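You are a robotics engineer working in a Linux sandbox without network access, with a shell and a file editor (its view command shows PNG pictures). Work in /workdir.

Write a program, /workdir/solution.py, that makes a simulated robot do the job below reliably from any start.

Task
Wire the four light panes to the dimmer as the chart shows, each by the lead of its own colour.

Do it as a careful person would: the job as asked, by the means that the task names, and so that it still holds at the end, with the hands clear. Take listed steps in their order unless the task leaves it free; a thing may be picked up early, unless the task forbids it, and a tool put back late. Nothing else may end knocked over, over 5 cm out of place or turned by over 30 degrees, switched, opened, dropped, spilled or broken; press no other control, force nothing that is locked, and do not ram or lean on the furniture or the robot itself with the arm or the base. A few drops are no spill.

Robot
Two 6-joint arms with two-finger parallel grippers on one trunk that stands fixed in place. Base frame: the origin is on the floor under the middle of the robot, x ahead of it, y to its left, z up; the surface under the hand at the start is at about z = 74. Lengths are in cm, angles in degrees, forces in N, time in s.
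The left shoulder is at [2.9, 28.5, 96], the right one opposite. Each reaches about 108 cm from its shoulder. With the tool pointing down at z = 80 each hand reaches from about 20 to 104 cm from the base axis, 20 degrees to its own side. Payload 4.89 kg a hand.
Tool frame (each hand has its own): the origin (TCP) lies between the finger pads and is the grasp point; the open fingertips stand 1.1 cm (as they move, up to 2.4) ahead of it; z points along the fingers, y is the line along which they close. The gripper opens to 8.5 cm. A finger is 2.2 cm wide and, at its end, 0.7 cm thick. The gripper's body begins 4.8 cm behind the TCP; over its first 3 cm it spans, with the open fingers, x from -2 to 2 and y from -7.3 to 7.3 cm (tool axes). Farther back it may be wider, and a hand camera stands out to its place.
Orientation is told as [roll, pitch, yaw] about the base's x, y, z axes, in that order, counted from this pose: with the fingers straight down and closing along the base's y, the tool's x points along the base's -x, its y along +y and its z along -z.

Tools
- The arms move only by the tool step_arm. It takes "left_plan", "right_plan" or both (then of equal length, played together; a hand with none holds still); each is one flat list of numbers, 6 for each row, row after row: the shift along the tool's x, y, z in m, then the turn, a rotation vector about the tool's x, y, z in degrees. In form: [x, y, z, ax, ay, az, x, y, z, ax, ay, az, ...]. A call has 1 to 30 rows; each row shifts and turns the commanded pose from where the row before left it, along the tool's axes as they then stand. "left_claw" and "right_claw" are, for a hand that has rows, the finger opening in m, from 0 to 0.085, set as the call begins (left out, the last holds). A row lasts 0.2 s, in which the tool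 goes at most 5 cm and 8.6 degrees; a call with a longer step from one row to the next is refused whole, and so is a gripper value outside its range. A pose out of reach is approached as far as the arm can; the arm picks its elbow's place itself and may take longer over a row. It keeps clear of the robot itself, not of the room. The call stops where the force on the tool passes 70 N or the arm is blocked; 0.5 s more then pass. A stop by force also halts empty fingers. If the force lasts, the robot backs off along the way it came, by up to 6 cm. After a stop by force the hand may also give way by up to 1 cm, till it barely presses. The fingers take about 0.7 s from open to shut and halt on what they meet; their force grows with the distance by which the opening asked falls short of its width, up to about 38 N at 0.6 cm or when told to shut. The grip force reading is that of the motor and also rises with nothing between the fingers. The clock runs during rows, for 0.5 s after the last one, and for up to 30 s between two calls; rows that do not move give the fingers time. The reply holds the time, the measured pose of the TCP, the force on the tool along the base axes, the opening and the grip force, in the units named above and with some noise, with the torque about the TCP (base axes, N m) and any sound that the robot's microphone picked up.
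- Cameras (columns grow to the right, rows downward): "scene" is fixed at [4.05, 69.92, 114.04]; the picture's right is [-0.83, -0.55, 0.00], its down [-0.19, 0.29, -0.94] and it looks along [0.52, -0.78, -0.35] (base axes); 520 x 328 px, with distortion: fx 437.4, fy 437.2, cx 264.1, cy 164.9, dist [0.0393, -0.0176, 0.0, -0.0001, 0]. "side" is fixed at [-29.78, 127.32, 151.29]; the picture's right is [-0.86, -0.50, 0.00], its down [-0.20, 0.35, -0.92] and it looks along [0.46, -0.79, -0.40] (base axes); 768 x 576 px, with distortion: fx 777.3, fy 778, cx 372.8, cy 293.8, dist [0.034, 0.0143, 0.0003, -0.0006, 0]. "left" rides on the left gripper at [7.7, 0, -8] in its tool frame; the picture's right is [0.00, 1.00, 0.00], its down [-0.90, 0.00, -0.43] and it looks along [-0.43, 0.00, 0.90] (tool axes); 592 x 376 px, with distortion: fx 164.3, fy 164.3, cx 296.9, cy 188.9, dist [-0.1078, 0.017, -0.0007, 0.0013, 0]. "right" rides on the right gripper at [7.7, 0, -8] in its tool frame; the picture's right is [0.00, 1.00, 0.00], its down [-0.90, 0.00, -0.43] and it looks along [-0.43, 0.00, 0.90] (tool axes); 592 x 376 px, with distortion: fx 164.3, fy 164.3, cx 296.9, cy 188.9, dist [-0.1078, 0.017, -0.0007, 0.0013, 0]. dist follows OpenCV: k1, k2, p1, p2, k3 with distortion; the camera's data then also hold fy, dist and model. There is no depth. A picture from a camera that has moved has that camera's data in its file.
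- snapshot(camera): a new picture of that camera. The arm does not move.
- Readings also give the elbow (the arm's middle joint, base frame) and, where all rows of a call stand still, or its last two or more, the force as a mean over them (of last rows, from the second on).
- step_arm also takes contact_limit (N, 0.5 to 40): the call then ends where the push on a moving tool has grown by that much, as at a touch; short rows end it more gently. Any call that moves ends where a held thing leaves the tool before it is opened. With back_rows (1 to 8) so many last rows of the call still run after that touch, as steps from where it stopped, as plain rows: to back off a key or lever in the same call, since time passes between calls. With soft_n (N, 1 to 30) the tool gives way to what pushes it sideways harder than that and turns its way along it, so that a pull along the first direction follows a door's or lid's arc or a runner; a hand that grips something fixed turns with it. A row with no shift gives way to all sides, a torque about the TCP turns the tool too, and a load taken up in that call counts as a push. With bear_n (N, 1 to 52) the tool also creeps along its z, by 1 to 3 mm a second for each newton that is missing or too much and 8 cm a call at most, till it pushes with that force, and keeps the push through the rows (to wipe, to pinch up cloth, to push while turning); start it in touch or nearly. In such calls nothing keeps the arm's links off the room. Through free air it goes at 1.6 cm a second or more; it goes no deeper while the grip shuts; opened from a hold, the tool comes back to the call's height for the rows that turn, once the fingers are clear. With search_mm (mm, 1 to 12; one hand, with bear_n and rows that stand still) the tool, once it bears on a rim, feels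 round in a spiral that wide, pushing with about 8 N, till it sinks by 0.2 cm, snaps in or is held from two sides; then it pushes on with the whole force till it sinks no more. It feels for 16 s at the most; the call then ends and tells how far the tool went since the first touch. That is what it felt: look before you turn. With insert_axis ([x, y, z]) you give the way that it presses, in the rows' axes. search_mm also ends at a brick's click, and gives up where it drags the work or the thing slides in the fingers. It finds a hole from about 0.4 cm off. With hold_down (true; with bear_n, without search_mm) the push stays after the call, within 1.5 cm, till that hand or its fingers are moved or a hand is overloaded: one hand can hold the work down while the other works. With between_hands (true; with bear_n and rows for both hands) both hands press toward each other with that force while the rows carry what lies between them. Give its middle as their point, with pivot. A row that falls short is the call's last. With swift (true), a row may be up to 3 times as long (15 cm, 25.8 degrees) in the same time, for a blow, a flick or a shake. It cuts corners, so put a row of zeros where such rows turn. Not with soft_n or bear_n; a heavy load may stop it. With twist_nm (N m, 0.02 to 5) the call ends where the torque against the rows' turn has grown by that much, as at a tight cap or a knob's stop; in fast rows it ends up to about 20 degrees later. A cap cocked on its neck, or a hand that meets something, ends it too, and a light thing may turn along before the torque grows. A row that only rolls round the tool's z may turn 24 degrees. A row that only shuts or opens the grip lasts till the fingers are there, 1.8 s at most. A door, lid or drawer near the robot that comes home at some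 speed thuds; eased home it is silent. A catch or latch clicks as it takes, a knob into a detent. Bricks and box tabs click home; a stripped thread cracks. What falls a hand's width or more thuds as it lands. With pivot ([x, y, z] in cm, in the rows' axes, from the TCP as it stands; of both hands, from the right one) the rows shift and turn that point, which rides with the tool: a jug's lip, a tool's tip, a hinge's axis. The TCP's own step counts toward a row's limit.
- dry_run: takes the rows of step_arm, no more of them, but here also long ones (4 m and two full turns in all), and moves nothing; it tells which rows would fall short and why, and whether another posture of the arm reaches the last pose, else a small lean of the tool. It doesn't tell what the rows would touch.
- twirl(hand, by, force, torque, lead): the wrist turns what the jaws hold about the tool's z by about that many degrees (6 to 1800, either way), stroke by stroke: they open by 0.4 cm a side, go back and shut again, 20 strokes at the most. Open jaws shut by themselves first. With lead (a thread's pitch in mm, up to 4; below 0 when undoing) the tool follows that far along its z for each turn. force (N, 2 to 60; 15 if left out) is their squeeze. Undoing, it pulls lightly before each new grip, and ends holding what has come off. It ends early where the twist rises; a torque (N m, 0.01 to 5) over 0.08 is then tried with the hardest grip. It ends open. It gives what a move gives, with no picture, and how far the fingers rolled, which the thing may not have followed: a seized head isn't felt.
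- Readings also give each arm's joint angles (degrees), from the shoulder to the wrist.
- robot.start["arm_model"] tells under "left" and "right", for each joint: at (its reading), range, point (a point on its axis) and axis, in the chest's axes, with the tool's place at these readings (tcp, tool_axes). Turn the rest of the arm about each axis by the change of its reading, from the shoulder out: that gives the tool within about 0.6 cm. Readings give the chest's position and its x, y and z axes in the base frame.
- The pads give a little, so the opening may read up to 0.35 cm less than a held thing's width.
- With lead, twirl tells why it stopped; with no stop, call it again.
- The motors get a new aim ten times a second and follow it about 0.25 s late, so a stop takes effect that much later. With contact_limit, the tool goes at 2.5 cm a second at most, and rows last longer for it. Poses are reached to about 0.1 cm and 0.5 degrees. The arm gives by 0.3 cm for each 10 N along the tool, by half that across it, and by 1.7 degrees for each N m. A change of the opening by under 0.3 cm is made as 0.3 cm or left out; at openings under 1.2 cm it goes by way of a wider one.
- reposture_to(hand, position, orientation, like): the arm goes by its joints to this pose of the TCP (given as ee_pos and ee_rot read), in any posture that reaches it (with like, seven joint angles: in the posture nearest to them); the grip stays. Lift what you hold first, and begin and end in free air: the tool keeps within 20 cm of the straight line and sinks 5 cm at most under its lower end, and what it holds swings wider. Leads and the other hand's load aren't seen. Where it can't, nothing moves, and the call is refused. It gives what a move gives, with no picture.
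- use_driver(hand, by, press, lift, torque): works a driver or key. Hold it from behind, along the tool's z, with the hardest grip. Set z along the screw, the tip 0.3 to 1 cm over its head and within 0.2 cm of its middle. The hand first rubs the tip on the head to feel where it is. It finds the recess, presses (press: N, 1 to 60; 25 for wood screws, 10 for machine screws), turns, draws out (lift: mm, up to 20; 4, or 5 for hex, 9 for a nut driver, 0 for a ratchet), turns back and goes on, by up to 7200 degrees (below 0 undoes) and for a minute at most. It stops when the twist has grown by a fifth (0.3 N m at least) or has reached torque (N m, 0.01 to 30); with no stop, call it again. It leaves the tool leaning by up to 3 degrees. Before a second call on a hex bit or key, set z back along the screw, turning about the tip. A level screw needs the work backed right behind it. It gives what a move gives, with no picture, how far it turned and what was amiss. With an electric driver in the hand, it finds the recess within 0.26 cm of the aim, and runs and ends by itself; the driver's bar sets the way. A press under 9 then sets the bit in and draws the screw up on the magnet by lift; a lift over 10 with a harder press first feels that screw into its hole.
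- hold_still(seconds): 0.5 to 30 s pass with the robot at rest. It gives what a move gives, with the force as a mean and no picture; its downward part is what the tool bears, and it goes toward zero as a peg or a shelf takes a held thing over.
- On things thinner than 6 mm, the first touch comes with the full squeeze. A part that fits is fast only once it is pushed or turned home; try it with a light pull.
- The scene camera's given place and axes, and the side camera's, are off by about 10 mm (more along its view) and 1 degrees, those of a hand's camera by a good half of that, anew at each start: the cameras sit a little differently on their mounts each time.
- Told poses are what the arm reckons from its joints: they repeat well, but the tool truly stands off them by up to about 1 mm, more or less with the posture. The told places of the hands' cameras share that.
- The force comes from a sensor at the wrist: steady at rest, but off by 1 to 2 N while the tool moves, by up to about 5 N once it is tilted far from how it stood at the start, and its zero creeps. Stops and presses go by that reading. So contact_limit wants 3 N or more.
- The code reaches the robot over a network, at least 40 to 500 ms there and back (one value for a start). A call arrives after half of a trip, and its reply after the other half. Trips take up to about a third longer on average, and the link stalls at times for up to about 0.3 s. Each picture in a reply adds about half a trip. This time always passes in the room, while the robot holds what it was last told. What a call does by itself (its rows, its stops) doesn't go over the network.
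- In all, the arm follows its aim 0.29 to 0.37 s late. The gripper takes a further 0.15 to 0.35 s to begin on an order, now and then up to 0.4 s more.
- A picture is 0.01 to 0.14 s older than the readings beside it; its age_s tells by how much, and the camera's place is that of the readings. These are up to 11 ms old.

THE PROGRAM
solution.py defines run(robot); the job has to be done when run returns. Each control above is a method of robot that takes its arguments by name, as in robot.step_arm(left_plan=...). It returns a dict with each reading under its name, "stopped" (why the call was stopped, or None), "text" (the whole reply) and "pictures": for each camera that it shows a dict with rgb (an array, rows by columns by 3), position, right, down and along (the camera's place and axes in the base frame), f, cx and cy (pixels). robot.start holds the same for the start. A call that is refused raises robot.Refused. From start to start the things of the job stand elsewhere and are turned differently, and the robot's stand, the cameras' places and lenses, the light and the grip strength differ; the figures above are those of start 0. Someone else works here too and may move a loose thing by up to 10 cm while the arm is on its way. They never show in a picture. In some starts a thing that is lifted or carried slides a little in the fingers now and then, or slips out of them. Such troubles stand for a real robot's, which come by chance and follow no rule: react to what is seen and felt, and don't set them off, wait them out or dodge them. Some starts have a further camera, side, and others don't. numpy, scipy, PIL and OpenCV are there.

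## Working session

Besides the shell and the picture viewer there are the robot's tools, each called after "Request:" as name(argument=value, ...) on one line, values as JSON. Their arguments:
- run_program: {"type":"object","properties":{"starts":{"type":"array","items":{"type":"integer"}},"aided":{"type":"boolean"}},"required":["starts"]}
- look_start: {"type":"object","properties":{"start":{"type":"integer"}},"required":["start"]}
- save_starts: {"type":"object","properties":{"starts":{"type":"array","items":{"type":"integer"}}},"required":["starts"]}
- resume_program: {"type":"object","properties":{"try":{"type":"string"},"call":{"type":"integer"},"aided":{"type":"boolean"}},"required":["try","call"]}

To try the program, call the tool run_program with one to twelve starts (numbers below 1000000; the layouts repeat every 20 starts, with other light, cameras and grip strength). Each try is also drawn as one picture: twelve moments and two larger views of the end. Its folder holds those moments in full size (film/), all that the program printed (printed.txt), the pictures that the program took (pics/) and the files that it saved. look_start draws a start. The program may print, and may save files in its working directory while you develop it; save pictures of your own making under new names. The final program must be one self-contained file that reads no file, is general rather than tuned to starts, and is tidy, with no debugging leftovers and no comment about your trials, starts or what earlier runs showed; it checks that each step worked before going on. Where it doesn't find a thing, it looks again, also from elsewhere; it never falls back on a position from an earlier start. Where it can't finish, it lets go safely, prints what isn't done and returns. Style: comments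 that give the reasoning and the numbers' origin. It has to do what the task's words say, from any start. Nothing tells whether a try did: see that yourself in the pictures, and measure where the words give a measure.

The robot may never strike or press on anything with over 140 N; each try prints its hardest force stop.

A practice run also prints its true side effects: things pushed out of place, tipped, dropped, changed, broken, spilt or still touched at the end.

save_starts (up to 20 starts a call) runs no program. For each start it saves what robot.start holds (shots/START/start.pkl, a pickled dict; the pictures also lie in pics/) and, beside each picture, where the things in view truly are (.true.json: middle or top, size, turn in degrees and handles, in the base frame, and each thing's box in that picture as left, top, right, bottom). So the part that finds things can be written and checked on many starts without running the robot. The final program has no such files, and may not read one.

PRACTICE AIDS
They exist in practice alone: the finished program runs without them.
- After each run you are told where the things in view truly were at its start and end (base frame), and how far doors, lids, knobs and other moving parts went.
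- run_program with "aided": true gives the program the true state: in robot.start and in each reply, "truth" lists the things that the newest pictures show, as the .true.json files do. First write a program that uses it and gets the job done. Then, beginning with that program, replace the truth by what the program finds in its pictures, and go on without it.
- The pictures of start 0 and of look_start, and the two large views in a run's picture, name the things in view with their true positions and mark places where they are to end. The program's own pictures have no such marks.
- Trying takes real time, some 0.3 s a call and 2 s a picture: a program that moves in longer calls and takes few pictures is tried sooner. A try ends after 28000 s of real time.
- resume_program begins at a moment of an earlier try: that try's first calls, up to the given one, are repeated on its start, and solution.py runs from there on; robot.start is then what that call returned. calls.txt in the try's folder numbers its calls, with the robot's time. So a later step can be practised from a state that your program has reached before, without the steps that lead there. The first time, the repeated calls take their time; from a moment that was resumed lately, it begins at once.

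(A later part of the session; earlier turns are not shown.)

```bash
cd /workdir; cat src/d_plugs.py
```

```text
# ---------------------------------------------------------------- plugs and the chart

# How well things fit a plug's outline: a plug in plain view by over 0.85; one that is partly covered,
# two cords side by side, or a brass nut, by under 0.8.
CLEAR_PLUG, SURE_PLUG = 0.8, 0.9


class Plug:
    """A loose plug: the middle of its body, and the heading of its pin."""

    def __init__(self, colour, middle, heading, score):
        self.colour, self.middle, self.heading, self.score = colour, middle, heading, score


def plug_outline(view, middle, heading, step):
    """A plug's coloured parts as this camera sees them, laid into the level plane through its axis."""
    along, aside = np.meshgrid(np.arange(-3.0, 2.61, step), np.arange(-1.3, 1.31, step), indexing="ij")
    sight = view.place - middle
    slant_along, slant_aside = sight @ unit(heading) / sight[2], sight @ unit(heading + 90) / sight[2]
    outline = np.zeros(along.shape, np.float32)
    rear = -BODY_LENGTH / 2
    for start, end, radius in ((rear, -rear, PLUG_RADIUS), (rear - RELIEF_LENGTH, rear, 0.3), (-9.0, rear, 0.15)):
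        # The sight line is within `radius` of the axis between the heights mid - half and mid + half.
        k = 1 + slant_aside ** 2
        mid, half = -aside * slant_aside / k, np.sqrt(np.maximum(radius ** 2 * k - aside ** 2, 0)) / k
        at, spread = along + mid * slant_along, half * abs(slant_along)
        outline[(half > 0) & (at + spread > start) & (at - spread < end)] = 1
    pixel = np.linalg.norm(sight) / view.picture["f"]
    return cv2.GaussianBlur(outline, (0, 0), 0.8 * pixel / step)


def fit_plug(view, colour, middle, headings, reach, step=0.1):
    """The plug that best explains the picture within `reach` of `middle`, with one of these headings."""
    best = Plug(colour, middle, 0.0, 0.0)
    n = int(round(reach / step))
    for heading in headings:
        outline = plug_outline(view, middle, heading, step)
        along, aside = np.meshgrid(-3.0 + step * np.arange(-n, outline.shape[0] + n),
                                   -1.3 + step * np.arange(-n, outline.shape[1] + n), indexing="ij")
        pixels = view.project(middle + along[..., None] * unit(heading) + aside[..., None] * unit(heading + 90))
        patch = view.sample(view.feature(colour), pixels)
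        # The shape has to agree, and there must be about a plug's worth of colour; a cord has a third of it.
        amount = cv2.matchTemplate(patch, outline, cv2.TM_CCORR) / (outline ** 2).sum()
        fit = cv2.matchTemplate(patch, outline, cv2.TM_CCOEFF_NORMED) * np.minimum(amount / 0.45, 1)
        i, j = np.unravel_index(np.argmax(fit), fit.shape)
        if fit[i, j] > best.score:
            place = middle + step * ((i - n) * unit(heading) + (j - n) * unit(heading + 90))
            best = Plug(colour, place, wrap(heading), float(fit[i, j]))
    return best


def hidden_by_boxes(view, points, boxes):
    """Which of these points near the table lie in or behind a box or a seated plug, as the camera sees it."""
    hidden = np.zeros(points.shape[:-1], bool)
    sight = view.place - points
    sight = sight / sight[..., 2:]
    for box in boxes:
        blocks = [(-0.1, BOX_DEPTH + 25, 0.0, box.width / 2, height) for height in (0.0, 2.0, 4.0, 6.0)]
        blocks += [(-BODY_LENGTH - RELIEF_LENGTH, 0.0, box.offsets[index], 0.8, SOCKET_HEIGHT - PLUG_RADIUS)
                   for index in box.plugged]
        for front, back, left, half_width, height in blocks:
            local = points + height * sight - box.at(0.0, left)
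            behind, aside = local @ unit(box.yaw), local @ unit(box.yaw + 90)
            hidden |= (behind > front) & (behind < back) & (np.abs(aside) < half_width)
    return hidden


def find_plugs(view, colour, boxes):
    """All that may be a loose plug of this colour, as far from the camera as a plug is some pixels wide."""
    step = 0.15
    x, y = np.meshgrid(*(np.arange(c - 36, c + 36, step) for c in view.place[:2]), indexing="ij")
    points = np.stack([x, y, np.full_like(x, TABLE_Z + PLUG_RADIUS)], -1)
    pixels = view.project(points)
    usable = view.shows(pixels, View.FREE_ROWS + 15) & ~hidden_by_boxes(view, points, boxes)
    # Blurring by a plug's radius leaves a plug much stronger than a cord.
    thick = cv2.GaussianBlur(view.sample(view.feature(colour), pixels) * usable, (0, 0), PLUG_RADIUS / step)
    peaks = np.argwhere((thick == cv2.dilate(thick, np.ones((11, 11)))) & (thick > max(0.2, 0.55 * thick.max())))
    plugs = []
    for i, j in sorted(peaks, key=lambda peak: -thick[tuple(peak)])[:8]:
        plug = fit_plug(view, colour, points[i, j], np.arange(0, 360, 12), 0.9)
        plug = fit_plug(view, colour, plug.middle, plug.heading + np.arange(-9, 10, 1.5), 0.25, 0.05)
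        if plug.score > 0.4:
            plugs.append(plug)
    return distinct(plugs)


def distinct(plugs):
    """The plugs by falling score, without the weaker of two at one place."""
    kept = []
    for plug in sorted(plugs, key=lambda p: -p.score):
        if all(np.linalg.norm(plug.middle - other.middle) > 1.3 for other in kept):
            kept.append(plug)
    return kept


def loose_plugs(views, colour, boxes):
    """The plugs of this colour that lie on the table, the clearest first. A cord that hangs near a camera
    may look as thick as a plug, but another camera then sees nothing at that place on the table."""
    plugs = []
    for view in views:
        for plug in find_plugs(view, colour, boxes):
            fits = [fit_plug(other, colour, plug.middle, [plug.heading], 0.5) for other in views
                    if other.shows(other.project(plug.middle)) and not hidden_by_boxes(other, plug.middle, boxes)]
            if len(fits) > 1:
                middle, score = np.mean([fit.middle for fit in fits], axis=0), np.mean([fit.score for fit in fits])
                plugs.append(Plug(colour, middle, plug.heading, score))
    return distinct(plugs)


def plug_in_socket(views, box, index, colour):
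    """Whether all these pictures show a plug of this colour in the socket, be it home or part way in."""
    # From 1.5 to 2.5 cm in front of the socket there is the plug's body in either case.
    points = np.array([[box.at(-out, box.offsets[index] + aside) for out in (1.5, 2.0, 2.5)] for aside in (-0.3, 0, 0.3)])
    # A plug there gives over 0.47, the wood behind an empty socket under 0.35.
    return min(np.median(view.sample(view.feature(colour), view.project(points))) for view in views) > 0.42


def stands_out(views, box, index, colour):
    """Whether the plug in this socket is plainly not home, which it is not from 0.4 cm out."""
    fits = [fit_plug(view, colour, box.at(-BODY_LENGTH / 2 - 0.5, box.offsets[index]), [box.yaw], 1.0, 0.05) for view in views]
    outs = [(box.middle - fit.middle) @ unit(box.yaw) - BODY_LENGTH / 2 for fit in fits if fit.score > 0.75]
    return bool(outs) and min(outs) > 0.4


class Cords:
    """The cords within `reach` of `centre`, but for the end of `plug`, as maps: those on the table and those
    above it. A point in space holds a cord only if all the pictures show one there."""

    STEP = 0.15

    def __init__(self, views, boxes, centre, reach, plug=None):
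        self.corner = centre[:2] - reach
        span = np.arange(0, 2 * reach, self.STEP)
        heights = np.arange(0.15, SOCKET_HEIGHT + 0.3, 0.3)     # no cord hangs higher than the sockets
        z, x, y = np.meshgrid(TABLE_Z + heights, self.corner[0] + span, self.corner[1] + span, indexing="ij")
        points = np.stack([x, y, z], -1).reshape(-1, len(span), 3)
        witnesses, denied = np.zeros(points.shape[:2], int), np.zeros(points.shape[:2], bool)
        votes = {colour: witnesses.copy() for colour in COLOURS}
        for view in views:
            pixels, sight = view.project(points), view.place - points
            # A picture tells nothing where a box is in the line of sight: the wood passes for red or amber.
            behind = points - sight * (points[..., 2:] - TABLE_Z) / sight[..., 2:]
            tells = view.shows(pixels) & ~hidden_by_boxes(view, behind, boxes)
            # Widening the cords by a pixel allows for the cameras' errors.
            seen = {colour: view.sample(cv2.dilate(view.feature(colour), np.ones((2, 2))), pixels + 0.5) > 0.22 for colour in COLOURS}
            witnesses += tells
            denied |= tells & ~np.any(list(seen.values()), axis=0)
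            if plug:
                across = np.cross(sight, unit(plug.heading))
                own = np.abs(((points - plug.middle) * across).sum(-1)) < (PLUG_RADIUS + 0.4) * np.linalg.norm(across, axis=-1)
            for colour in COLOURS:
                if plug and abs(wrap(COLOURS[colour][0] - COLOURS[plug.colour][0])) < 45:   # a plug's rim may take a near hue
                    seen[colour] &= ~own
                votes[colour] += tells & seen[colour]
        # In some of the pictures another cord may lie in front, so the colour goes by the majority.
        filled = {colour: (~denied & (2 * count > witnesses)).reshape(z.shape) for colour, count in votes.items()}
        self.places = np.stack([x[0], y[0]], -1)
        self.low = {colour: cells[0] for colour, cells in filled.items()}
        # One picture alone cannot tell heights; and seen from two, a cord on the table blurs up to about 1 cm.
        self.high = {colour: (cells & (witnesses.reshape(z.shape) > 1))[heights > 1.0].any(0) for colour, cells in filled.items()}
        self.all = {colour: cells[0] | (cells & (witnesses.reshape(z.shape) > 2)).any(0) for colour, cells in filled.items()}

    def under(self, place, yaw, half_length, half_width, but=None):
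        """About how many cm of cord lie on the table in this rectangle, and how many hang over it; but for one colour."""
        along, aside = np.meshgrid(np.arange(-half_length, half_length, 0.1), np.arange(-half_width, half_width, 0.1))
        points = place[:2] + along[..., None] * unit(yaw)[:2] + aside[..., None] * unit(yaw + 90)[:2]
        i, j = np.clip(np.round((points - self.corner) / self.STEP).astype(int), 0, len(self.places) - 1).T
        covered = (np.any([cells[i, j] for colour, cells in layer.items() if colour != but], axis=0) for layer in (self.low, self.high))
        return [cells.sum() * 0.1 ** 2 / 0.6 for cells in covered]      # a cord maps 0.6 cm wide

    def stretches(self, plug):
        """Places where the cord that leaves this plug lies on the table, each as (middle, heading towards
        the plug, length of cord to the plug, scatter in cm about a straight line)."""
        own = self.all[plug.colour]
        # A front spreads from the plug along the cord, over the gaps that crossing cords leave in its map.
        reached = np.linalg.norm(self.places - plug.middle[:2], axis=-1) < 2.4
        way, length = cv2.dilate(own.astype(np.uint8), np.ones((7, 7))) > 0, np.where(reached, 0.0, np.inf)
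        for far in np.arange(2.4, 14.0, self.STEP):
            front = (cv2.dilate(reached.astype(np.uint8), np.ones((3, 3))) > 0) & way & ~reached
            length[front], reached = far, reached | front
        places, lengths = self.places[own], length[own]
        for place, far in zip(places[::12], lengths[::12]):
            near = np.linalg.norm(places - place, axis=1) < 1.8
            if 3.4 < far < 12 and near.sum() > 40:
                middle = places[near].mean(0)
                spreads, directions = np.linalg.eigh(np.cov(places[near].T))
                dx, dy = directions[:, 1] * np.sign((places[near][np.argmin(lengths[near])] - middle) @ directions[:, 1])
                yield np.array([*middle, TABLE_Z]), np.degrees(np.arctan2(dy, dx)), far, np.sqrt(spreads[0])


def read_chart(view, dimmer):
    """The colours for the dimmer's sockets 1 to 4, or None. The chart's rows name these sockets in
    turn, and each has a patch of its colour: four patches in an evenly spaced column."""
    step = 0.15
    up, left = np.meshgrid(np.arange(38.0, -4.0, -step), np.arange(36.0, -36.0, -step), indexing="ij")
    # The chart stands some 24 cm behind the dimmer's front; the limits below allow for a third more or less.
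    pixels = view.project(dimmer.middle + np.stack([np.full_like(up, 24.0), left, up], -1))
    patches = []
    for colour in COLOURS:
        mask = ((view.sample(view.feature(colour), pixels) > 0.45) & view.shows(pixels)).astype(np.uint8)
        _, _, stats, centres = cv2.connectedComponentsWithStats(cv2.morphologyEx(mask, cv2.MORPH_OPEN, np.ones((9, 9))))
        patches.append([(colour, step * centre) for size, centre in zip(step * stats[1:, 2:4], centres[1:])
                        if size.max() < 5.0])
    best = (0.7, None)
    for column in itertools.product(*(found[:8] for found in patches)):
        column = sorted(column, key=lambda patch: patch[1][1])
        steps = np.diff([centre for _, centre in column], axis=0)
        drift, pitch = steps.mean(0)
        unevenness = np.abs(steps - steps.mean(0)).max()
        if 2.5 < pitch < 7.0 and abs(drift) < pitch / 2 and unevenness < best[0]:
            best = (unevenness, [colour for colour, _ in column])
    return best[1]
```

```bash
cd /workdir; cat src/e_arm.py src/f_rig.py
```

```text
# ---------------------------------------------------------------- the arms and the room they need

FINGERTIP = 2.41        # how far the nearly shut fingers reach past the TCP, found by touching the table
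TRAVEL_Z = TABLE_Z + 11.0           # the fingertips pass 2 cm over the boxes' feet, and 4 over seated plugs
OVER_SCREENS_Z = TABLE_Z + 25.0     # and here 3 cm over the screens' frames


class Pose:
    """A place of the TCP with its orientation as [roll, pitch, yaw]. The yaw may pass 180, which
    says which way round the wrist is wound."""

    def __init__(self, place, angles):
        self.place, self.angles = np.array(place, float), np.array(angles, float)
        self.axes = attitude(*self.angles)

    def shifted(self, shift):
        return Pose(self.place + shift, self.angles)

    def at_height(self, z):
        return Pose([*self.place[:2], z], self.angles)

    def is_near(self, other, distance):
        return np.linalg.norm(other.place - self.place) < distance and np.abs(other.angles - self.angles).max() < 6

    def row_to(self, other):
        """The row of step_arm that leads to the other pose."""
        turn = Rotation.from_matrix(self.axes.T @ other.axes).as_rotvec(degrees=True)
        return (self.axes.T @ (other.place - self.place) / 100).tolist() + turn.tolist()

    def towards(self, other, step=4.0):
        """Even steps to the other pose, within a row's limits of 5 cm and 8.6 degrees."""
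        shift, turn = other.place - self.place, other.angles - self.angles
        count = max(1, int(np.ceil(max(np.linalg.norm(shift) / step, np.abs(turn).sum() / 8.0))))
        return [Pose(self.place + shift * k / count, self.angles + turn * k / count) for k in range(1, count + 1)]


@functools.lru_cache(maxsize=None)
def hand_balls(opening):
    """Balls (x, y, z, radius; tool axes) that fill the hand, after its outline in the fixed cameras' pictures."""
    balls = []
    for x, side in itertools.product((-1, 1), (-1, 1)):
        for back in (0.45, 1.3, 2.2, 3.2):      # the pads
            balls.append((0.7 * x, side * (opening / 2 + 0.3 + 0.15 * back), FINGERTIP - back, 0.45))
        for back, span, follows in ((4.5, 3.2, 1), (5.4, 4.3, 1), (6.6, 5.1, 0.7), (7.6, 5.9, 0.5),
                                    (8.6, 6.6, 0.2), (10.2, 5.8, 0)):       # outer links, at an opening of 2
            balls.append((0.55 * x, side * (span - 0.9 + follows * (opening - 2) / 2), FINGERTIP - back, 0.9))
        for back, follows in ((4.7, 1.0), (6.0, 0.7), (7.3, 0.4), (8.8, 0.1)):      # the broad inner links
            balls.append((1.3 * x, side * (1.4 + follows * opening / 2), FINGERTIP - back, 0.75))
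    balls += [(*(1.9 * unit(angle)[:2]), -9.4, 2.1) for angle in range(0, 360, 45)]      # the round body
    balls += [(0.0, 0.0, z, 4.0) for z in (-12.0, -14.5, -17.0, -19.5)]
    balls += [(x, y, -9.5, 2.3) for x in (6.0, 8.4) for y in (-1.0, 1.0)]       # the camera
    balls += [(-4.3, y, z, 2.3) for y in (-1.2, 1.2) for z in (-9.3, -12.0)]      # the block opposite it
    return np.array(balls)


class Arm:
    """One arm's shape: a turning base, two long links in an upright plane, and an offset wrist."""

    def __init__(self, hand, start):
        model = start["arm_model"][hand]
        in_base = np.array(start["chest position"]) + np.array(model["point"] + [model["tcp"]]) @ start["chest axes"]
        self.base, shoulder, _, elbow, wrist_1, wrist_2, _, tcp = in_base
        self.side = 1.0 if hand == "left" else -1.0
        across, tool_z = np.array(model["axis"][1]), np.array(model["tool_axes"][2])

        def in_plane(link):
            return np.linalg.norm(link - (link @ across) * across)

        self.upper, self.fore = in_plane(elbow - shoulder), in_plane(wrist_1 - elbow)
        self.offset = abs((wrist_2 - self.base) @ across)
        self.tool = (tcp - wrist_2) @ tool_z
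        self.wrist = np.linalg.norm(tcp - self.tool * tool_z - wrist_2)
        # Out to its own side and up, where the other arm can work under it.
        self.parked = Pose([36, 38 * self.side, TABLE_Z + 44], [0, 0, 0])
        self.parked_balls = self.balls(self.parked, 0.0)

    def balls(self, pose, opening):
        """Balls that fill the hand, the wrist and the forearm at this pose; None if it is out of reach."""
        centre = pose.place - self.tool * pose.axes[:, 2]
        dx, dy, _ = centre - self.base
        if np.hypot(dx, dy) < self.offset + 6:
            return None
        heading = np.degrees(np.arctan2(dy, dx) + self.side * np.arcsin(self.offset / np.hypot(dx, dy)))
        ahead, across = unit(heading), unit(heading + 90)
        link = np.cross(pose.axes[:, 2], across)
        link /= np.linalg.norm(link)
        wrist_2 = centre - self.wrist * link
        wrist_1 = wrist_2 + self.side * self.offset * across
        out, up = (wrist_1 - self.base) @ ahead, wrist_1[2] - self.base[2]
        span = np.hypot(out, up)
        # The last joint stops at 175 degrees. The yaw tells which of its turns is meant.
        roll = np.degrees(np.arctan2(np.cross(link, pose.axes[:, 0]) @ pose.axes[:, 2], -link @ pose.axes[:, 0]))
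        roll += 360 * np.round((pose.angles[2] - heading - roll) / 360)
        if not 16 < span < self.upper + self.fore - 1.0 or abs(roll) > 171:
            return None
        rise = np.arctan2(up, out) + np.arccos((self.upper ** 2 + span ** 2 - self.fore ** 2) / (2 * self.upper * span))
        elbow = self.base + self.upper * (np.cos(rise) * ahead + np.sin(rise) * UP)
        hand = hand_balls(round(opening, 1)).copy()
        hand[:, :3] = pose.place + hand[:, :3] @ pose.axes.T
        housings = [centre, wrist_2, (wrist_1 + wrist_2) / 2, *np.linspace(wrist_1, elbow, 6)]
        return np.vstack([hand, np.column_stack([housings, np.full(len(housings), 5.5)])])


def room_to_boxes(balls, boxes):
    """The least distance from these balls to the boxes, their plugs, and the chart and wall beyond them."""
    room = np.inf
    for box in boxes:
        # Blocks as (from, to) in: behind the front, to the left, above the table.
        blocks = [((0, -box.width / 2, -9), (BOX_DEPTH, box.width / 2, BOX_HEIGHT))]
        if box.is_dimmer:
            blocks += [((13, -32, -9), (60, 32, 36)), ((-90, -99, -9), (60, -62, 99))]
        else:
            blocks += [((UPRIGHT_FROM, -box.width / 2, -9), (BOX_DEPTH, box.width / 2, UPRIGHT_HEIGHT))]
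        blocks += [((-BODY_LENGTH - RELIEF_LENGTH, box.offsets[index] - PLUG_RADIUS, SOCKET_HEIGHT - PLUG_RADIUS),
                    (0, box.offsets[index] + PLUG_RADIUS, SOCKET_HEIGHT + PLUG_RADIUS)) for index in box.plugged]
        local = (balls[:, :3] - box.at(0, 0, -SOCKET_HEIGHT)) @ np.array([unit(box.yaw), unit(box.yaw + 90), UP]).T
        for low, high in blocks:
            outside = np.linalg.norm(np.maximum(np.maximum(low - local, local - high), 0), axis=1)
            room = min(room, (outside - balls[:, 3]).min())
    return room


def room_between(balls, others):
    distances = np.linalg.norm(balls[:, None, :3] - others[None, :, :3], axis=-1)
    return (distances - balls[:, None, 3] - others[None, :, 3]).min()


# ---------------------------------------------------------------- moving

class Trouble(Exception):
    """A step did not work."""


class Rig:
    """The robot, with what is known of the room that it has to keep clear of."""

    def __init__(self, robot):
        self.robot, self.reading = robot, robot.start
        self.arms = {hand: Arm(hand, robot.start) for hand in HANDS}
        self.cameras = {hand: Camera() for hand in HANDS}
        self.boxes = []

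    def pose(self, hand):
        roll, pitch, yaw = self.reading[hand + "_ee_rot"]
        joints = self.reading[hand + "_joint angles"]
        # The first and last joints make the yaw; the two arms are mirror images.
        yaw += 360 * round((self.arms[hand].side * (joints[-1] - joints[0]) - yaw) / 360)
        return Pose(self.reading[hand + "_ee_pos"], [roll, pitch, yaw])

    def gap(self, hand):
        return self.reading[hand + "_finger_gap"]

    def force(self, hand):
        return np.array(self.reading[hand + "_contact_force"])

    def heard(self, sound):
        return any(line.startswith("heard") and sound in line for line in self.reading["text"].splitlines())

    def look(self, hand):
        return View(self.robot.snapshot(camera=hand)["pictures"][hand], self.cameras[hand])

    def move(self, routes, opening=None, step=4.0, rest=0, **options):
        """Take each hand named straight through its list of poses, then rest for some rows.
        Gives why the robot stopped early, or None."""
        paths = {}
        for hand, route in routes.items():
            paths[hand] = [self.pose(hand)]
            for pose in route:
                paths[hand] += paths[hand][-1].towards(pose, step)
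        count = max(map(len, paths.values())) - 1 + rest
        for first in range(0, count, 30):
            orders = dict(options)
            parts = {hand: (path + path[-1:] * count)[first:min(first + 30, count) + 1] for hand, path in paths.items()}
            for hand, part in parts.items():
                orders[hand + "_plan"] = [value for a, b in zip(part, part[1:]) for value in a.row_to(b)]
                if opening is not None:
                    orders[hand + "_claw"] = opening / 100
            try:
                self.reading = self.robot.step_arm(**orders)
            except self.robot.Refused as refusal:
                raise Trouble(f"a move was refused: {refusal}") from refusal
            if self.reading["stopped"]:
                return self.reading["stopped"]
            # A load bends the arm by up to 2 cm; more than that means that it could not follow.
            if not all(self.pose(hand).is_near(part[-1], 3.0) for hand, part in parts.items()):
                return "the arm fell short"
        return None

    def grip(self, hand, opening):
        # One row at rest lasts until the fingers are there.
        self.move({hand: []}, opening, rest=1)

    def settle(self, hand, pose):
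        """A long move may miss by two millimetres, a short one by half a millimetre."""
        if np.linalg.norm(self.pose(hand).place - pose.place) > 0.1:
            self.move({hand: [pose]}, rest=1, contact_limit=8)

    def room(self, hand, pose, opening, other=None):
        """The room left round an arm at this pose, with the other arm's balls as given or as it stands."""
        balls = self.arms[hand].balls(pose, opening)
        if balls is None:
            return -np.inf
        if other is None:
            mate = other_hand(hand)
            other = self.arms[mate].balls(self.pose(mate), self.gap(mate))
        return min(room_to_boxes(balls, self.boxes), np.inf if other is None else room_between(balls, other) - 0.3)

    def route(self, hand, goal, opening):
        """A way to the goal that stays above the leads and clear of the boxes and the other arm, or None.
        The first that is about as roomy as its ends is taken, failing that the roomiest."""
        start = self.pose(hand)
        opening = max(opening, self.gap(hand))
        if self.room(hand, goal, opening) < 0:
            return None
        best = (0.1, None)
        for height, back in ((TRAVEL_Z, 0), (TRAVEL_Z, 7), (TRAVEL_Z + 6, 7), (OVER_SCREENS_Z, 0), (OVER_SCREENS_Z, 9),
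                             (OVER_SCREENS_Z, -6), (TRAVEL_Z, 16), (OVER_SCREENS_Z + 10, 12)):
            first, last = (pose.at_height(max(pose.place[2], height)) for pose in (start, goal))
            route = [first, first.shifted([-back, 0, 0]), last.shifted([-back, 0, 0]), last, goal]
            route = [b for a, b in zip([start] + route, route) if np.linalg.norm(b.place - a.place) > 0.01 or b is goal]
            steps = [start] + [pose for a, b in zip([start] + route, route) for pose in a.towards(b, 2.0)]
            # The arm may stand a hair beyond the limits that plans keep to; that must not hold it there.
            rooms = list(itertools.dropwhile(np.isinf, (self.room(hand, pose, opening) for pose in steps)))
            if min(rooms) >= min(1.2, rooms[0], rooms[-1]) - 0.3:
                return route
            best = max(best, (min(rooms), route), key=lambda choice: choice[0])
        return best[1]

    def travel(self, hand, goal, opening=None, **options):
        """Go to the goal by a free way and come to rest there."""
        route = self.route(hand, goal, opening or 0.0)
        if route is None:
            raise Trouble(f"the {hand} hand has no free way")
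        stopped = self.move({hand: route}, opening, rest=1, **options)
        if stopped or not self.pose(hand).is_near(goal, 1.0):
            raise Trouble(f"the {hand} hand did not arrive: {stopped}")


def other_hand(hand):
    return HANDS[1 - HANDS.index(hand)]
```

```bash
cd /workdir; cat src/g_plan.py
```

```text
# ---------------------------------------------------------------- choosing grasps and holds

GRASP_Z = TABLE_Z + FINGERTIP + 0.06    # the fingertips just clear the table
GRASP_BACK = 0.25       # the TCP behind the body's middle: the pads then end 0.45 cm short of its front
OPENING = 2.2           # 0.55 cm of play on each side of a plug, and little room for a cord to get between
CORD_GAPS = (0.1, 0.75)     # what the fingers read when shut on a cord of 0.3 cm, or on two
PLUG_DROP = GRASP_Z - TABLE_Z - PLUG_RADIUS     # a held plug's axis below the TCP
PIN_REACH = GRASP_BACK + BODY_LENGTH / 2 + PIN_LENGTH       # its pin's tip ahead of the TCP
HOLD_FORCE = 45.0       # a box slides at about 7 N and a plug latches at 16; this makes the box stand about 30


class Grasp:
    """A way to take a plug. With a `socket`, (box, index), it holds the plug squarely, fit for going in
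    there; without one it only serves to move the plug. `gaps` bound what the shut fingers should read."""

    def __init__(self, plug, hand, pose, opening=OPENING, gaps=(0.95, 1.2), socket=None):
        self.plug, self.hand, self.pose, self.opening, self.gaps, self.socket = plug, hand, pose, opening, gaps, socket
        self.tips = pose.place + FINGERTIP * pose.axes[:, 2]
        self.by_cord = gaps == CORD_GAPS

    def is_like(self, other):
        """Whether the other took hold of the same plug's body, or of the same piece of cord."""
        return (self.plug.colour, self.by_cord) == (other.plug.colour, other.by_cord) \
            and np.linalg.norm(self.tips - other.tips) < 2.0


def room_for_grasp(arms, hand, boxes, pose, opening):
    """The least room while the hand comes straight down to this pose, with the other one parked."""
    way = [arms[hand].balls(pose.at_height(z), opening) for z in (TRAVEL_Z + 1, TABLE_Z + 8, TABLE_Z + 5, pose.place[2])]
    if any(balls is None for balls in way):
        return -np.inf
    return min(room_to_boxes(np.vstack(way), boxes), room_between(way[0], arms[other_hand(hand)].parked_balls) - 1.0)


def square_grasp(arms, boxes, plug, socket):
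    """The grasp from straight above with the pin pointing away from the camera, or None."""
    hand = plugging_hand(*socket)
    place = plug.middle - GRASP_BACK * unit(plug.heading)
    # The wrist cannot reach a gap of 18 degrees, but the shutting pads turn a plug by half of that.
    for skew, turns in itertools.product((0, 5, -5, 10, -10), (0, 360, -360)):
        pose = Pose([*place[:2], GRASP_Z], [0, 0, wrap(plug.heading) + skew + turns])
        if room_for_grasp(arms, hand, boxes, pose, OPENING) > 0.3:
            return Grasp(plug, hand, pose, socket=socket)
    return None


def both_hands_grasps(plug, tips, pitch, yaw, opening, gaps):
    """All the ways for either hand to bring its fingertips to this place and attitude."""
    for hand, flip, turns in itertools.product(HANDS, (0, 180), (0, 360, -360)):
        pose = Pose(tips, [0, pitch, wrap(yaw + flip) + turns])
        yield Grasp(plug, hand, pose.shifted(-FINGERTIP * pose.axes[:, 2]), opening, gaps)


def body_grasps(cords, plug):
    """Ways to take a plug by its body just to move it: askew, leaning, or over the cords beside it. Each as (cost, grasp)."""
    for back, skew, lift, pitch in itertools.product((0.0, 1.0, -1.1), (0, 25, -25, 45, -45), (0.0, 0.3), (0, 20, -20)):
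        if not (pitch and lift) and not (back and abs(skew) > 30):
            opening = OPENING + 3.6 * np.sin(np.radians(skew)) ** 2
            tips = plug.middle - back * unit(plug.heading)
            tips[2] = GRASP_Z - FINGERTIP + lift + 1.1 * abs(np.sin(np.radians(pitch)))     # a leaning pad's corner is lower
            low, high = cords.under(tips, plug.heading + skew, 1.3, opening / 2 + 0.8)
            # Lifted by a cord's thickness the fingertips pass over the cords on the table, and still reach below the axis.
            cost = high + low * (0.2 if lift else 1.0) + lift + abs(skew) / 100 + abs(pitch) / 40 + 0.15 * abs(back)
            for grasp in both_hands_grasps(plug, tips, pitch, plug.heading + skew, opening, (0.9, 1.25 + abs(skew) / 25)):
                yield cost, grasp


def cord_grasps(cords, plug):
    """Ways to take a plug by a free stretch of its cord, which draws it out from under others. Each as (cost, grasp)."""
    for middle, heading, length, scatter in cords.stretches(plug):
        # Once it is drawn along, the plug lies in line with that stretch. A single straight cord scatters by 0.25 cm.
        trailing = Plug(plug.colour, middle + length * unit(heading) + PLUG_RADIUS * UP, heading, plug.score)
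        cost = 0.5 + length / 20 + 6 * max(0.0, scatter - 0.25) + sum(cords.under(middle, heading, 1.5, 2.1, but=plug.colour))
        for grasp in both_hands_grasps(trailing, middle + 0.06 * UP, 0, heading, OPENING, CORD_GAPS):
            yield cost, grasp


def cheapest_grasp(arms, boxes, choices, tried):
    """Of these (cost, grasp) the best for which there is room, or None. What has been tried before costs more."""
    choices = [(cost + abs(grasp.pose.angles[2]) / 1000 + 1.5 * sum(map(grasp.is_like, tried)), grasp) for cost, grasp in choices]
    best = (np.inf, None)
    for cost, grasp in sorted(choices, key=lambda choice: choice[0]):
        if cost < best[0]:
            room = room_for_grasp(arms, grasp.hand, boxes, grasp.pose, grasp.opening)
            if room > 0.2:
                best = min(best, (cost + max(0.0, 1.0 - room), grasp), key=lambda choice: choice[0])
    return best[1]


def plugging_hand(box, index):
    """The hand on the socket's side of the box, so that the arms do not cross when the other holds it."""
    return "left" if box.offsets[index] > 0 else "right"


def plugging_pose(box, index, depth, roll=0.0):
    """The TCP's pose with the held plug's pin this deep in the socket. The plug is round, so the hand may roll."""
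    tip = Pose(box.at(depth, box.offsets[index]), [roll, 0, box.yaw])
    return tip.shifted(tip.axes @ [PIN_REACH, 0.0, -PLUG_DROP])


def viewing_pose(target, angles, distance, sight=24.0, aside=0.0):
    """The pose from which the hand's camera sees the target at this distance, `sight` degrees off the
    tool's z. The camera sits at [7.7, 0, -8] in the tool's axes; the fingers hide all from 32 degrees on."""
    pose, sight = Pose(target, angles), np.radians(sight)
    return pose.shifted(pose.axes @ (distance * np.array([np.sin(sight), 0, -np.cos(sight)]) - [7.7, -aside, -8]))


def best_hold(arms, boxes, box, index, hand):
    """How the other hand is to hold the box down while `hand` plugs this socket: its pose, with the
    shut fingertips on the box's top, and the roll of the plugging hand. None if there is no room."""
    arm, holder = arms[hand], arms[other_hand(hand)]
    swept = {}
    for roll in arm.side * np.array([0.0, -12.0, 10.0]):
        balls = [arm.balls(plugging_pose(box, index, depth, roll).shifted(rise * UP), OPENING)
                 for depth, rise in ((PIN_LENGTH, 0), (PIN_LENGTH, 2.5), (PIN_LENGTH, 4.8), (-2.0, 2.5))]
        if all(b is not None and room_to_boxes(b, boxes) > 0.1 for b in balls):
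            swept[roll] = np.vstack(balls)
    corners = np.array(list(itertools.product((0, BOX_DEPTH), (-box.width / 2, box.width / 2))))
    choices = []
    for behind, lever in itertools.product((2.5, 4.5, 6.5) if box.is_dimmer else (2.5,), np.arange(4.0, 15.1, 1.2)):
        spot = np.array([behind, box.offsets[index] - arm.side * lever])
        # The box turns about the fingertips when the push's moment passes that of the friction at its
        # corners: 0.55 of their load, which is their share of the hold and of about 12 N of weight.
        load = 3 + HOLD_FORCE * np.prod(1 - np.abs(corners - spot) / [BOX_DEPTH, box.width], axis=1)
        stands = 0.55 * load @ np.linalg.norm(corners - spot, axis=1) / lever
        if abs(spot[1]) < box.width / 2 - 1.6:
            for lean, tip_back, turn, roll in itertools.product((0, 12, 24), range(-36, 37, 12), range(-90, 91, 30), swept):
                awkward = np.hypot(lean, tip_back) / 5 + abs(turn) / 30 + abs(roll) / 5
                choices.append((awkward - min(stands, 30), *spot, lean, tip_back, turn, roll))
    best = (0.2, None)
    for _, behind, left, lean, tip_back, turn, roll in sorted(choices):
        leaning = Rotation.from_euler("ZXY", [box.yaw, arm.side * lean, -tip_back], degrees=True)
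        pose = Pose(box.at(behind, left, BOX_HEIGHT - SOCKET_HEIGHT),
                    (leaning * Rotation.from_euler("z", turn, degrees=True)).as_euler("xyz", degrees=True))
        pose = pose.shifted(-FINGERTIP * pose.axes[:, 2])
        balls = holder.balls(pose, 0.0)
        # The pads themselves are meant to touch, so the room to the boxes is judged a little higher up.
        room = -np.inf if balls is None else room_to_boxes(balls + [0, 0, 1.8, 0], boxes)
        if room > best[0]:
            room = min(room, room_between(balls, swept[roll]) - 0.3)
        if room > best[0]:
            best = (room, (pose, roll))
            if room > 1.1:
                break
    return best[1]
```

```bash
cd /workdir; sed -n 1,330p src/h_job.py
```

```text
# ---------------------------------------------------------------- the job

FEW_CORDS = 0.6     # less cord than this (cm) under the fingers is only blur from nearby

# Where the pin is tried (left, up). The hole takes it from 0.2 cm off, so steps of 0.27 leave no gaps;
# up and down come first, as that is how a plug shifts between the pads.
PROBES = [(0, 0), (0, 0.27), (0, -0.27), (0, 0.54), (0.23, 0.14), (-0.23, -0.14), (-0.23, 0.14), (0.23, -0.14), (0, -0.54)]

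# From where the table is pictured (x, distance from the middle, height); the later ones when a plug is not found.
OVERVIEWS = [(47, 14, 24), (38, 9, 22), (50, 26, 28), (55, 9, 28), (38, 26, 26)]


class Job(Rig):
    def __init__(self, robot):
        super().__init__(robot)
        self.wanted = []        # (box, socket index, colour) for all eight sockets
        self.doubtful = []      # (box, socket index) where a plug sits that may not be latched
        self.views = []         # the latest pictures: two of the boxes' fronts, then two from above
        self.held = None        # the grasp, while a plug is in a hand
        self.holder = None      # the hand that presses on a box
        self.snagged = False    # whether a cord has held that hand back
        self.tried = []         # the grasps that did not end in a socket, so that they are not simply repeated
        self.covered = set()    # the colours of which a plug looked clear from afar but not from near
        self.nearest = np.inf   # the least x at which a plug has been seen: the table reaches that far
        self.setbacks = collections.Counter()       # failed steps, by the lead's colour

    # ---- looking

    def station(self, hand, x, y, z, pitch=0):
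        """A pose on this hand's side of the dimmer (before that is found: of the robot's middle)."""
        middle = self.boxes[0].middle[1] if self.boxes else 0.0
        return Pose([x, middle + self.arms[hand].side * y, TABLE_Z + z], [0, pitch, 0])

    def look_with_both(self, x, y, z, pitch=0):
        """Both hands go to like places on their own sides and take a picture."""
        # The hand that is farther over to the other side makes way first.
        for hand in sorted(HANDS, key=lambda hand: self.arms[hand].side * (self.pose(hand).place - self.station(hand, x, y, z).place)[1]):
            # Near its shoulder a hand cannot tip as far forward, and near a box it has to stay higher.
            goals = [self.station(hand, x, y, z + higher, pitch * share) for higher in (0, 5, 10) for share in (1.0, 0.8, 0.6)]
            self.travel(hand, next((goal for goal in goals if self.room(hand, goal, 8.5) > 1.0), goals[0]), 8.5)
        return [self.look(hand) for hand in HANDS]

    def park(self, hand):
        self.travel(hand, self.arms[hand].parked, 0.0)

    def survey(self):
        """Find the boxes, calibrate both cameras on their rings, and read the chart."""
        self.move({hand: [self.pose(hand).at_height(max(self.pose(hand).place[2], OVER_SCREENS_Z + 3))] for hand in HANDS})
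        self.look_with_both(44, 14, 28)     # a camera's first picture tells it the table's colour
        for x, y in ((41, 14), (36, 20), (44, 14), (32, 14)):
            self.boxes = []
            views = self.look_with_both(x, y, 17, -40)
            self.boxes = find_boxes(views) or []
            if self.boxes and self.calibrate(views):
                break
        else:
            raise Trouble("the dimmer and the screens were not found")
        for hand, x, y, z in (("left", 46, 14, 32), ("right", 46, 14, 32), ("left", 52, 0, 36), ("right", 38, 0, 40)):
            self.park(other_hand(hand))
            self.travel(hand, self.station(hand, x, y, z, -70))
            order = read_chart(self.look(hand), self.boxes[0])
            if order:
                break
        else:
            raise Trouble("the chart could not be read")
        self.wanted = [(self.boxes[0], index, colour) for index, colour in enumerate(order)]
        self.wanted += [(box, index, colour) for box in self.boxes[1:] for index, colour in enumerate(box.kinds)]

    def calibrate(self, views):
        """A camera's told mount is off by up to a centimetre. The rings stand still, so seeing them with
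        the hand turned several ways shows that error. Tells whether the pictures then agree."""
        for hand in HANDS:
            self.park(other_hand(hand))
            for pitch, turn, distance, sight in ((-40, 0, 18, 30), (-40, -35, 20, 30), (-40, 35, 20, 30),
                                                 (-58, 0, 20, 22), (-15, 0, 19, 35)):
                pose = viewing_pose(self.boxes[0].middle, [0, pitch, turn * self.arms[hand].side], distance, sight)
                if self.room(hand, pose, 8.5) > 1.0:
                    self.travel(hand, pose, 8.5)
                    views = views + [self.look(hand)]
        mounts = [camera.mount for camera in self.cameras.values()]
        for reach in (2.0, 0.6):    # first within the uncalibrated error, short of the next ring; then close by
            sightings = sight_rings(views, self.boxes, reach)
            if len(sightings) < 24:
                return False
            misses = adjust(sightings, self.boxes, mounts)
        seen = {(box, index) for _, box, index, _ in sightings}
        return len(seen) == 8 and np.percentile(misses, 80) < 1.0

    def follow_box(self, box, views):
        """Bring a box's pose up to date, as it may have been moved. Tells whether it was seen."""
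        score, found = max((search_box(view, box.kinds, box.plugged, box.middle) for view in views),
                           key=lambda result: result[0])
        if score > CLEAR_BOX and (np.linalg.norm(found.middle - box.middle) > 1.5 or abs(found.yaw - box.yaw) > 12):
            box.middle, box.yaw = found.middle, found.yaw
        sightings = sight_rings(views, [box], 1.5)
        if sightings:
            adjust(sightings, [box], yaw_doubt=3.0)
        return bool(sightings) or (len(box.plugged) == len(box.kinds) and score > CLEAR_BOX)

    def look_over(self, overview):
        """Picture the boxes and the table, and check what is in each socket."""
        self.views = self.look_with_both(self.boxes[0].middle[0] - 16, 14, 17, -40)
        for box in self.boxes:
            self.follow_box(box, self.views)
        self.views += self.look_with_both(*overview)
        self.doubtful = []
        for box, index, colour in self.wanted:
            views = [view for view in self.views if view.shows(view.project(box.at(-2.0, box.offsets[index])))]
            if not (views and plug_in_socket(views, box, index, colour)):
                if index in box.plugged and self.ring_shows(box, index):
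                    del box.plugged[index]
            elif stands_out(self.views[2:], box, index, colour) or not (index in box.plugged or self.ring_shows(box, index)):
                box.plugged[index] = colour
                self.doubtful.append((box, index))

    def ring_shows(self, box, index):
        return any(match_ring(view, box.kinds[index], box.socket(index), box.yaw, 1.0) is not None for view in self.views)

    # ---- choosing

    def open_sockets(self, colour=None):
        return [(box, index) for box, index, wanted in self.wanted if index not in box.plugged and colour in (None, wanted)]

    def among_leads(self, place):
        """Whether this place is in front of the row of boxes; other things stand beyond its ends."""
        return abs(place[1] - self.boxes[0].middle[1]) < 30

    def pairings(self, plugs, sockets):
        """Each of a lead's loose plugs with its socket. A lead lies as a U; its left end has to go to
        the socket on the left, or the cord gets a loop and is then barely long enough."""
        if len(plugs) == 2:
            left = unit(plugs[0].heading + 90) + unit(plugs[1].heading + 90)
            plugs = sorted(plugs, key=lambda plug: plug.middle @ left)
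            sockets = sorted(sockets, key=lambda socket: socket[0].socket(socket[1])[1])
        return zip(plugs, sockets)

    def grasp_for(self, plug, socket):
        """The square grasp for that socket if the plug lies free; else one that serves to lay it free, or None."""
        square, choices = None, []
        if socket:
            cords = Cords(self.views, self.boxes, plug.middle, 7.0, plug)
            square, choices = square_grasp(self.arms, self.boxes, plug, socket), body_grasps(cords, plug)
            in_the_way = max(cords.under(plug.middle + 0.2 * unit(plug.heading), plug.heading, 1.7, OPENING / 2 + 0.7))
            if square and in_the_way < FEW_CORDS and not any(map(square.is_like, self.tried)):
                return square
        choices = [*choices, *cord_grasps(Cords(self.views, self.boxes, plug.middle, 13.0), plug)]
        return cheapest_grasp(self.arms, self.boxes, choices, self.tried) or square

    def choose(self, least_score):
        """The next grasp, or None if no plug is seen that can be taken. Where a lead has too few plugs in
        plain view, what fits a plug by more than `least_score` is taken for a covered one."""
        choices = []
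        for colour in COLOURS:
            sockets = self.open_sockets(colour)
            plugs = [plug for plug in (loose_plugs(self.views, colour, self.boxes) if sockets else [])
                     if plug.score > SURE_PLUG or self.among_leads(plug.middle)]
            clear = [plug for plug in plugs if plug.score > (SURE_PLUG if colour in self.covered else CLEAR_PLUG)][:len(sockets)]
            covered = [(plug, None) for plug in plugs[len(clear):] if plug.score > least_score]
            self.nearest = min([self.nearest] + [plug.middle[0] for plug in clear])
            for plug, socket in [*self.pairings(clear, sockets), *covered[:2 * (len(clear) < len(sockets))]]:
                # Plugs near the boxes go first, before seated leads come to lie over them. A lead's end for the
                # screen goes before its other end, which opens the U; once begun, the lead is finished, and a
                # plug that has been laid free is taken at once. A lead that has given trouble waits.
                rank = 3 * self.setbacks[colour] - plug.middle[0] / 2 - 3 * (len(sockets) == 1)
                if socket:
                    rank -= 3 * (not socket[0].is_dimmer)
                    rank -= 10 * any(last.plug.colour == colour and not last.socket for last in self.tried[-1:])
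                choices.append((rank + (0 if socket else 10 * (1 - plug.score)), plug, socket))
        grasps = (self.grasp_for(plug, socket) for _, plug, socket in sorted(choices, key=lambda choice: choice[0]))
        return next(filter(None, grasps), None)

    def free_spots(self, grasp):
        """Poses in which to lay the held plug down, the best first: near the hand, on bare table well clear of
        the boxes, within the lead's length, and turned so that the plug can then be taken squarely."""
        here, colour = self.pose(grasp.hand), grasp.plug.colour
        cords = Cords(self.views, self.boxes, here.place, 22.0, None if grasp.by_cord else grasp.plug)
        seated = [box.socket(index) for box, index, wanted in self.wanted if wanted == colour and index in box.plugged]
        choices = []
        for dx, dy, turn in itertools.product(np.arange(-18, 19, 2.0), np.arange(-18, 19, 2.0), (0, 40, -40, 80, -80)):
            turned = here.angles[2] + turn - grasp.pose.angles[2]
            pose = Pose(here.at_height(grasp.pose.place[2]).place + [dx, dy, 0], grasp.pose.angles + [0, 0, turned])
            to_plug = Rotation.from_euler("z", turned, degrees=True).apply(grasp.plug.middle - grasp.pose.place)
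            plug, shift = Plug(colour, pose.place + to_plug, grasp.plug.heading + turned, 1.0), pose.place - grasp.pose.place
            clear = min((box.middle - plug.middle) @ unit(box.yaw) for box in self.boxes
                        if box.is_dimmer or abs((plug.middle - box.middle) @ unit(box.yaw + 90)) < box.width / 2 + 7)
            # A cord can only pull, so then the hand has to go ahead of the plug, by more than the slack.
            follows = not grasp.by_cord or (shift @ unit(plug.heading) < -5 and shift @ unit(grasp.plug.heading) < 0)
            if follows and clear > 10 and plug.middle[0] > self.nearest and self.among_leads(plug.middle) \
                    and all(np.linalg.norm(plug.middle - socket) < 38 for socket in seated):
                cost = np.hypot(dx, dy) / 8 + abs(turn) / 40 + max(cords.under(plug.middle, plug.heading, 4.0, 3.5)) / 2
                choices.append((cost, plug, pose))
        for _, plug, pose in sorted(choices, key=lambda choice: choice[0]):
            if room_for_grasp(self.arms, grasp.hand, self.boxes, pose, grasp.opening) > 0.5 \
                    and all(square_grasp(self.arms, self.boxes, plug, socket) for socket in self.open_sockets(colour)):
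                yield pose

    # ---- handling a plug

    def take(self, grasp):
        """Look at the plug again on the way down, as it may have been moved, and shut the fingers on it."""
        hand = grasp.hand
        self.tried.append(grasp)
        self.park(other_hand(hand))
        self.travel(hand, grasp.pose.shifted(8.5 * UP), grasp.opening)
        if grasp.by_cord:
            self.covered.discard(grasp.plug.colour)
        else:
            grasp = self.aim(grasp)
        if grasp.socket:
            self.move({hand: [grasp.pose.shifted(4 * UP)]}, rest=1, contact_limit=6)
            grasp = self.aim(grasp)
        above = grasp.pose.shifted(0.8 * UP)
        if self.move({hand: [above]}, rest=1, contact_limit=6):
            raise Trouble("something is in the way of the fingers")
        self.settle(hand, above)
        if self.move({hand: [grasp.pose]}, step=0.2, contact_limit=4):
            if not self.pose(hand).is_near(grasp.pose, 0.35):
                raise Trouble("the fingers did not get down to the plug")
            # A fingertip stands on a cord, and would pinch it against the table in shutting.
            self.move({hand: [self.pose(hand).shifted(0.15 * UP)]}, rest=1)
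        self.shut_on(grasp)

    def aim(self, grasp):
        """The grasp again, from a new picture of its plug."""
        view, old = self.look(grasp.hand), grasp.plug
        plug = fit_plug(view, old.colour, old.middle, old.heading + np.arange(-12, 12.1, 1.5), 0.8, 0.05)
        if plug.score < CLEAR_PLUG:
            self.covered.add(plug.colour)
            raise Trouble("the plug is covered, or not where it was")
        if not grasp.socket:
            return Grasp(plug, grasp.hand, grasp.pose.shifted(plug.middle - old.middle), grasp.opening, grasp.gaps)
        again = square_grasp(self.arms, self.boxes, plug, grasp.socket)
        if again is None or abs(again.pose.angles[2] - grasp.pose.angles[2]) > 45:
            raise Trouble("the plug cannot be taken squarely after all")
        return again

    def shut_on(self, grasp):
        """Shut the fingers, and open them again if they meet nothing, or a cord along with the plug."""
        self.grip(grasp.hand, 0.0)
        gap = self.gap(grasp.hand)
        if not grasp.gaps[0] < gap < grasp.gaps[1]:
            self.grip(grasp.hand, grasp.opening)
            raise Trouble(f"the fingers shut to {gap} cm, which is not the plug's width")
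        self.held, self.snagged = grasp, False

    def carry(self, hand, goal):
        """Travel with a plug, and give way if a cord pulls: 6 N would drag a box. Tilting the hand changes the
        force reading too, by 1 N in 9 degrees, so the way is cut into pieces that turn it no more than that."""
        route, steps, first = self.route(hand, goal, 0.0), [self.pose(hand)], 0
        if route is None:
            raise Trouble(f"the {hand} hand has no free way")
        for pose in route:
            steps += steps[-1].towards(pose, 2.0)
        for last, pose in enumerate(steps):
            if pose is steps[-1] or np.linalg.norm((pose.angles - steps[first].angles) * [1, 1, 0.25]) > 7:
                if self.move({hand: steps[first + 1:last + 1]}, contact_limit=4.5):
                    reached = min(range(first, last + 1), key=lambda k: np.linalg.norm(steps[k].place - self.pose(hand).place))
                    self.move({hand: steps[max(0, reached - 3):reached][::-1]})
                    self.snagged = True
                    raise Trouble("a cord holds the hand back")
                first = last
        if self.gap(hand) < self.held.gaps[0] / 2:
            raise Trouble("the plug slipped out")

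    def put_down(self):
        """Lay the held plug on a free spot; if a cord does not let it get there, then right here or where it came from."""
        grasp, hand = self.held, self.held.hand
        free = [] if self.snagged else list(itertools.islice(self.free_spots(grasp), 1))
        for spot in [*free, None, grasp.pose]:
            here = self.pose(hand)
            spot = spot or Pose([*here.place[:2], grasp.pose.place[2]], [*grasp.pose.angles[:2], here.angles[2]])
            if self.gap(hand) > grasp.gaps[0] / 2 and spot.place[0] > min(self.nearest, grasp.pose.place[0]) - 2:
                try:
                    self.carry(hand, spot.shifted(1.2 * UP))
                except Trouble:
                    continue
                self.move({hand: [spot.shifted(0.1 * UP)]}, step=0.2, contact_limit=4)
                break
        self.held = None
        self.grip(hand, max(grasp.opening, self.gap(hand) + 1.0))

    # ---- plugging in

    def face_socket(self, box, index, distance):
        """Pictures of the socket by the hand that holds the plug, one after the other. The hand tips forward,
        which brings the box out from behind the fingers, and stands aside, or the cord would hide the ring."""
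        hand = self.held.hand
        for aside in self.arms[hand].side * np.array([2.5, -2.5, 6.0]):
            for pitch, turn in itertools.product((-30, -20, -42), (0, 25, -25)):
                pose = viewing_pose(box.socket(index), [0, pitch, box.yaw + turn], distance, aside=aside)
                if self.room(hand, pose, OPENING) > 0.8 and self.route(hand, pose, 0.0):
                    self.carry(hand, pose)
                    yield self.look(hand)
                    break

    def hold_box(self, box, index):
        """The other hand presses the box onto the table with its shut fingertips, and leaves the push on.
        Gives the roll that keeps the plugging hand clear of it."""
        hand = plugging_hand(box, index)
        hold = best_hold(self.arms, self.boxes, box, index, hand)
        if hold is None:
            raise Trouble("there is no room to hold the box")
        holder, (pose, roll) = other_hand(hand), hold
        self.travel(holder, pose.at_height(max(pose.place[2] + 3, TRAVEL_Z)), 0.0)
        self.holder = holder
        if self.move({holder: [pose.shifted(0.8 * UP)]}, contact_limit=6) \
                or not self.move({holder: [pose.shifted(-0.6 * UP)]}, step=0.2, contact_limit=4):
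            raise Trouble("the box's top is not where it was expected")
        self.move({holder: []}, rest=5, bear_n=HOLD_FORCE, hold_down=True, insert_axis=(-pose.axes[2]).tolist())
        if self.force(holder)[2] < 0.7 * HOLD_FORCE:
            raise Trouble("the hold did not build up")
        return roll

    def release_box(self):
        holder, self.holder = self.holder, None
        self.move({holder: [self.pose(holder).shifted(4.5 * UP)]}, step=1.5)

    def depth(self, box):
        """How deep the held plug's pin is behind the box's front."""
        pose = self.pose(self.held.hand)
        return (pose.place + pose.axes @ [-PIN_REACH, 0.0, PLUG_DROP] - box.middle) @ unit(box.yaw)

    def find_hole(self, box, index, roll):
        """Feel for the socket with the held plug's pin, and leave the pin part way in."""
        hand = self.held.hand
        self.carry(hand, plugging_pose(box, index, -0.8, roll))
        for left, up in PROBES:
            ready = plugging_pose(box, index, -0.5, roll).shifted(left * unit(box.yaw + 90) + up * UP)
```

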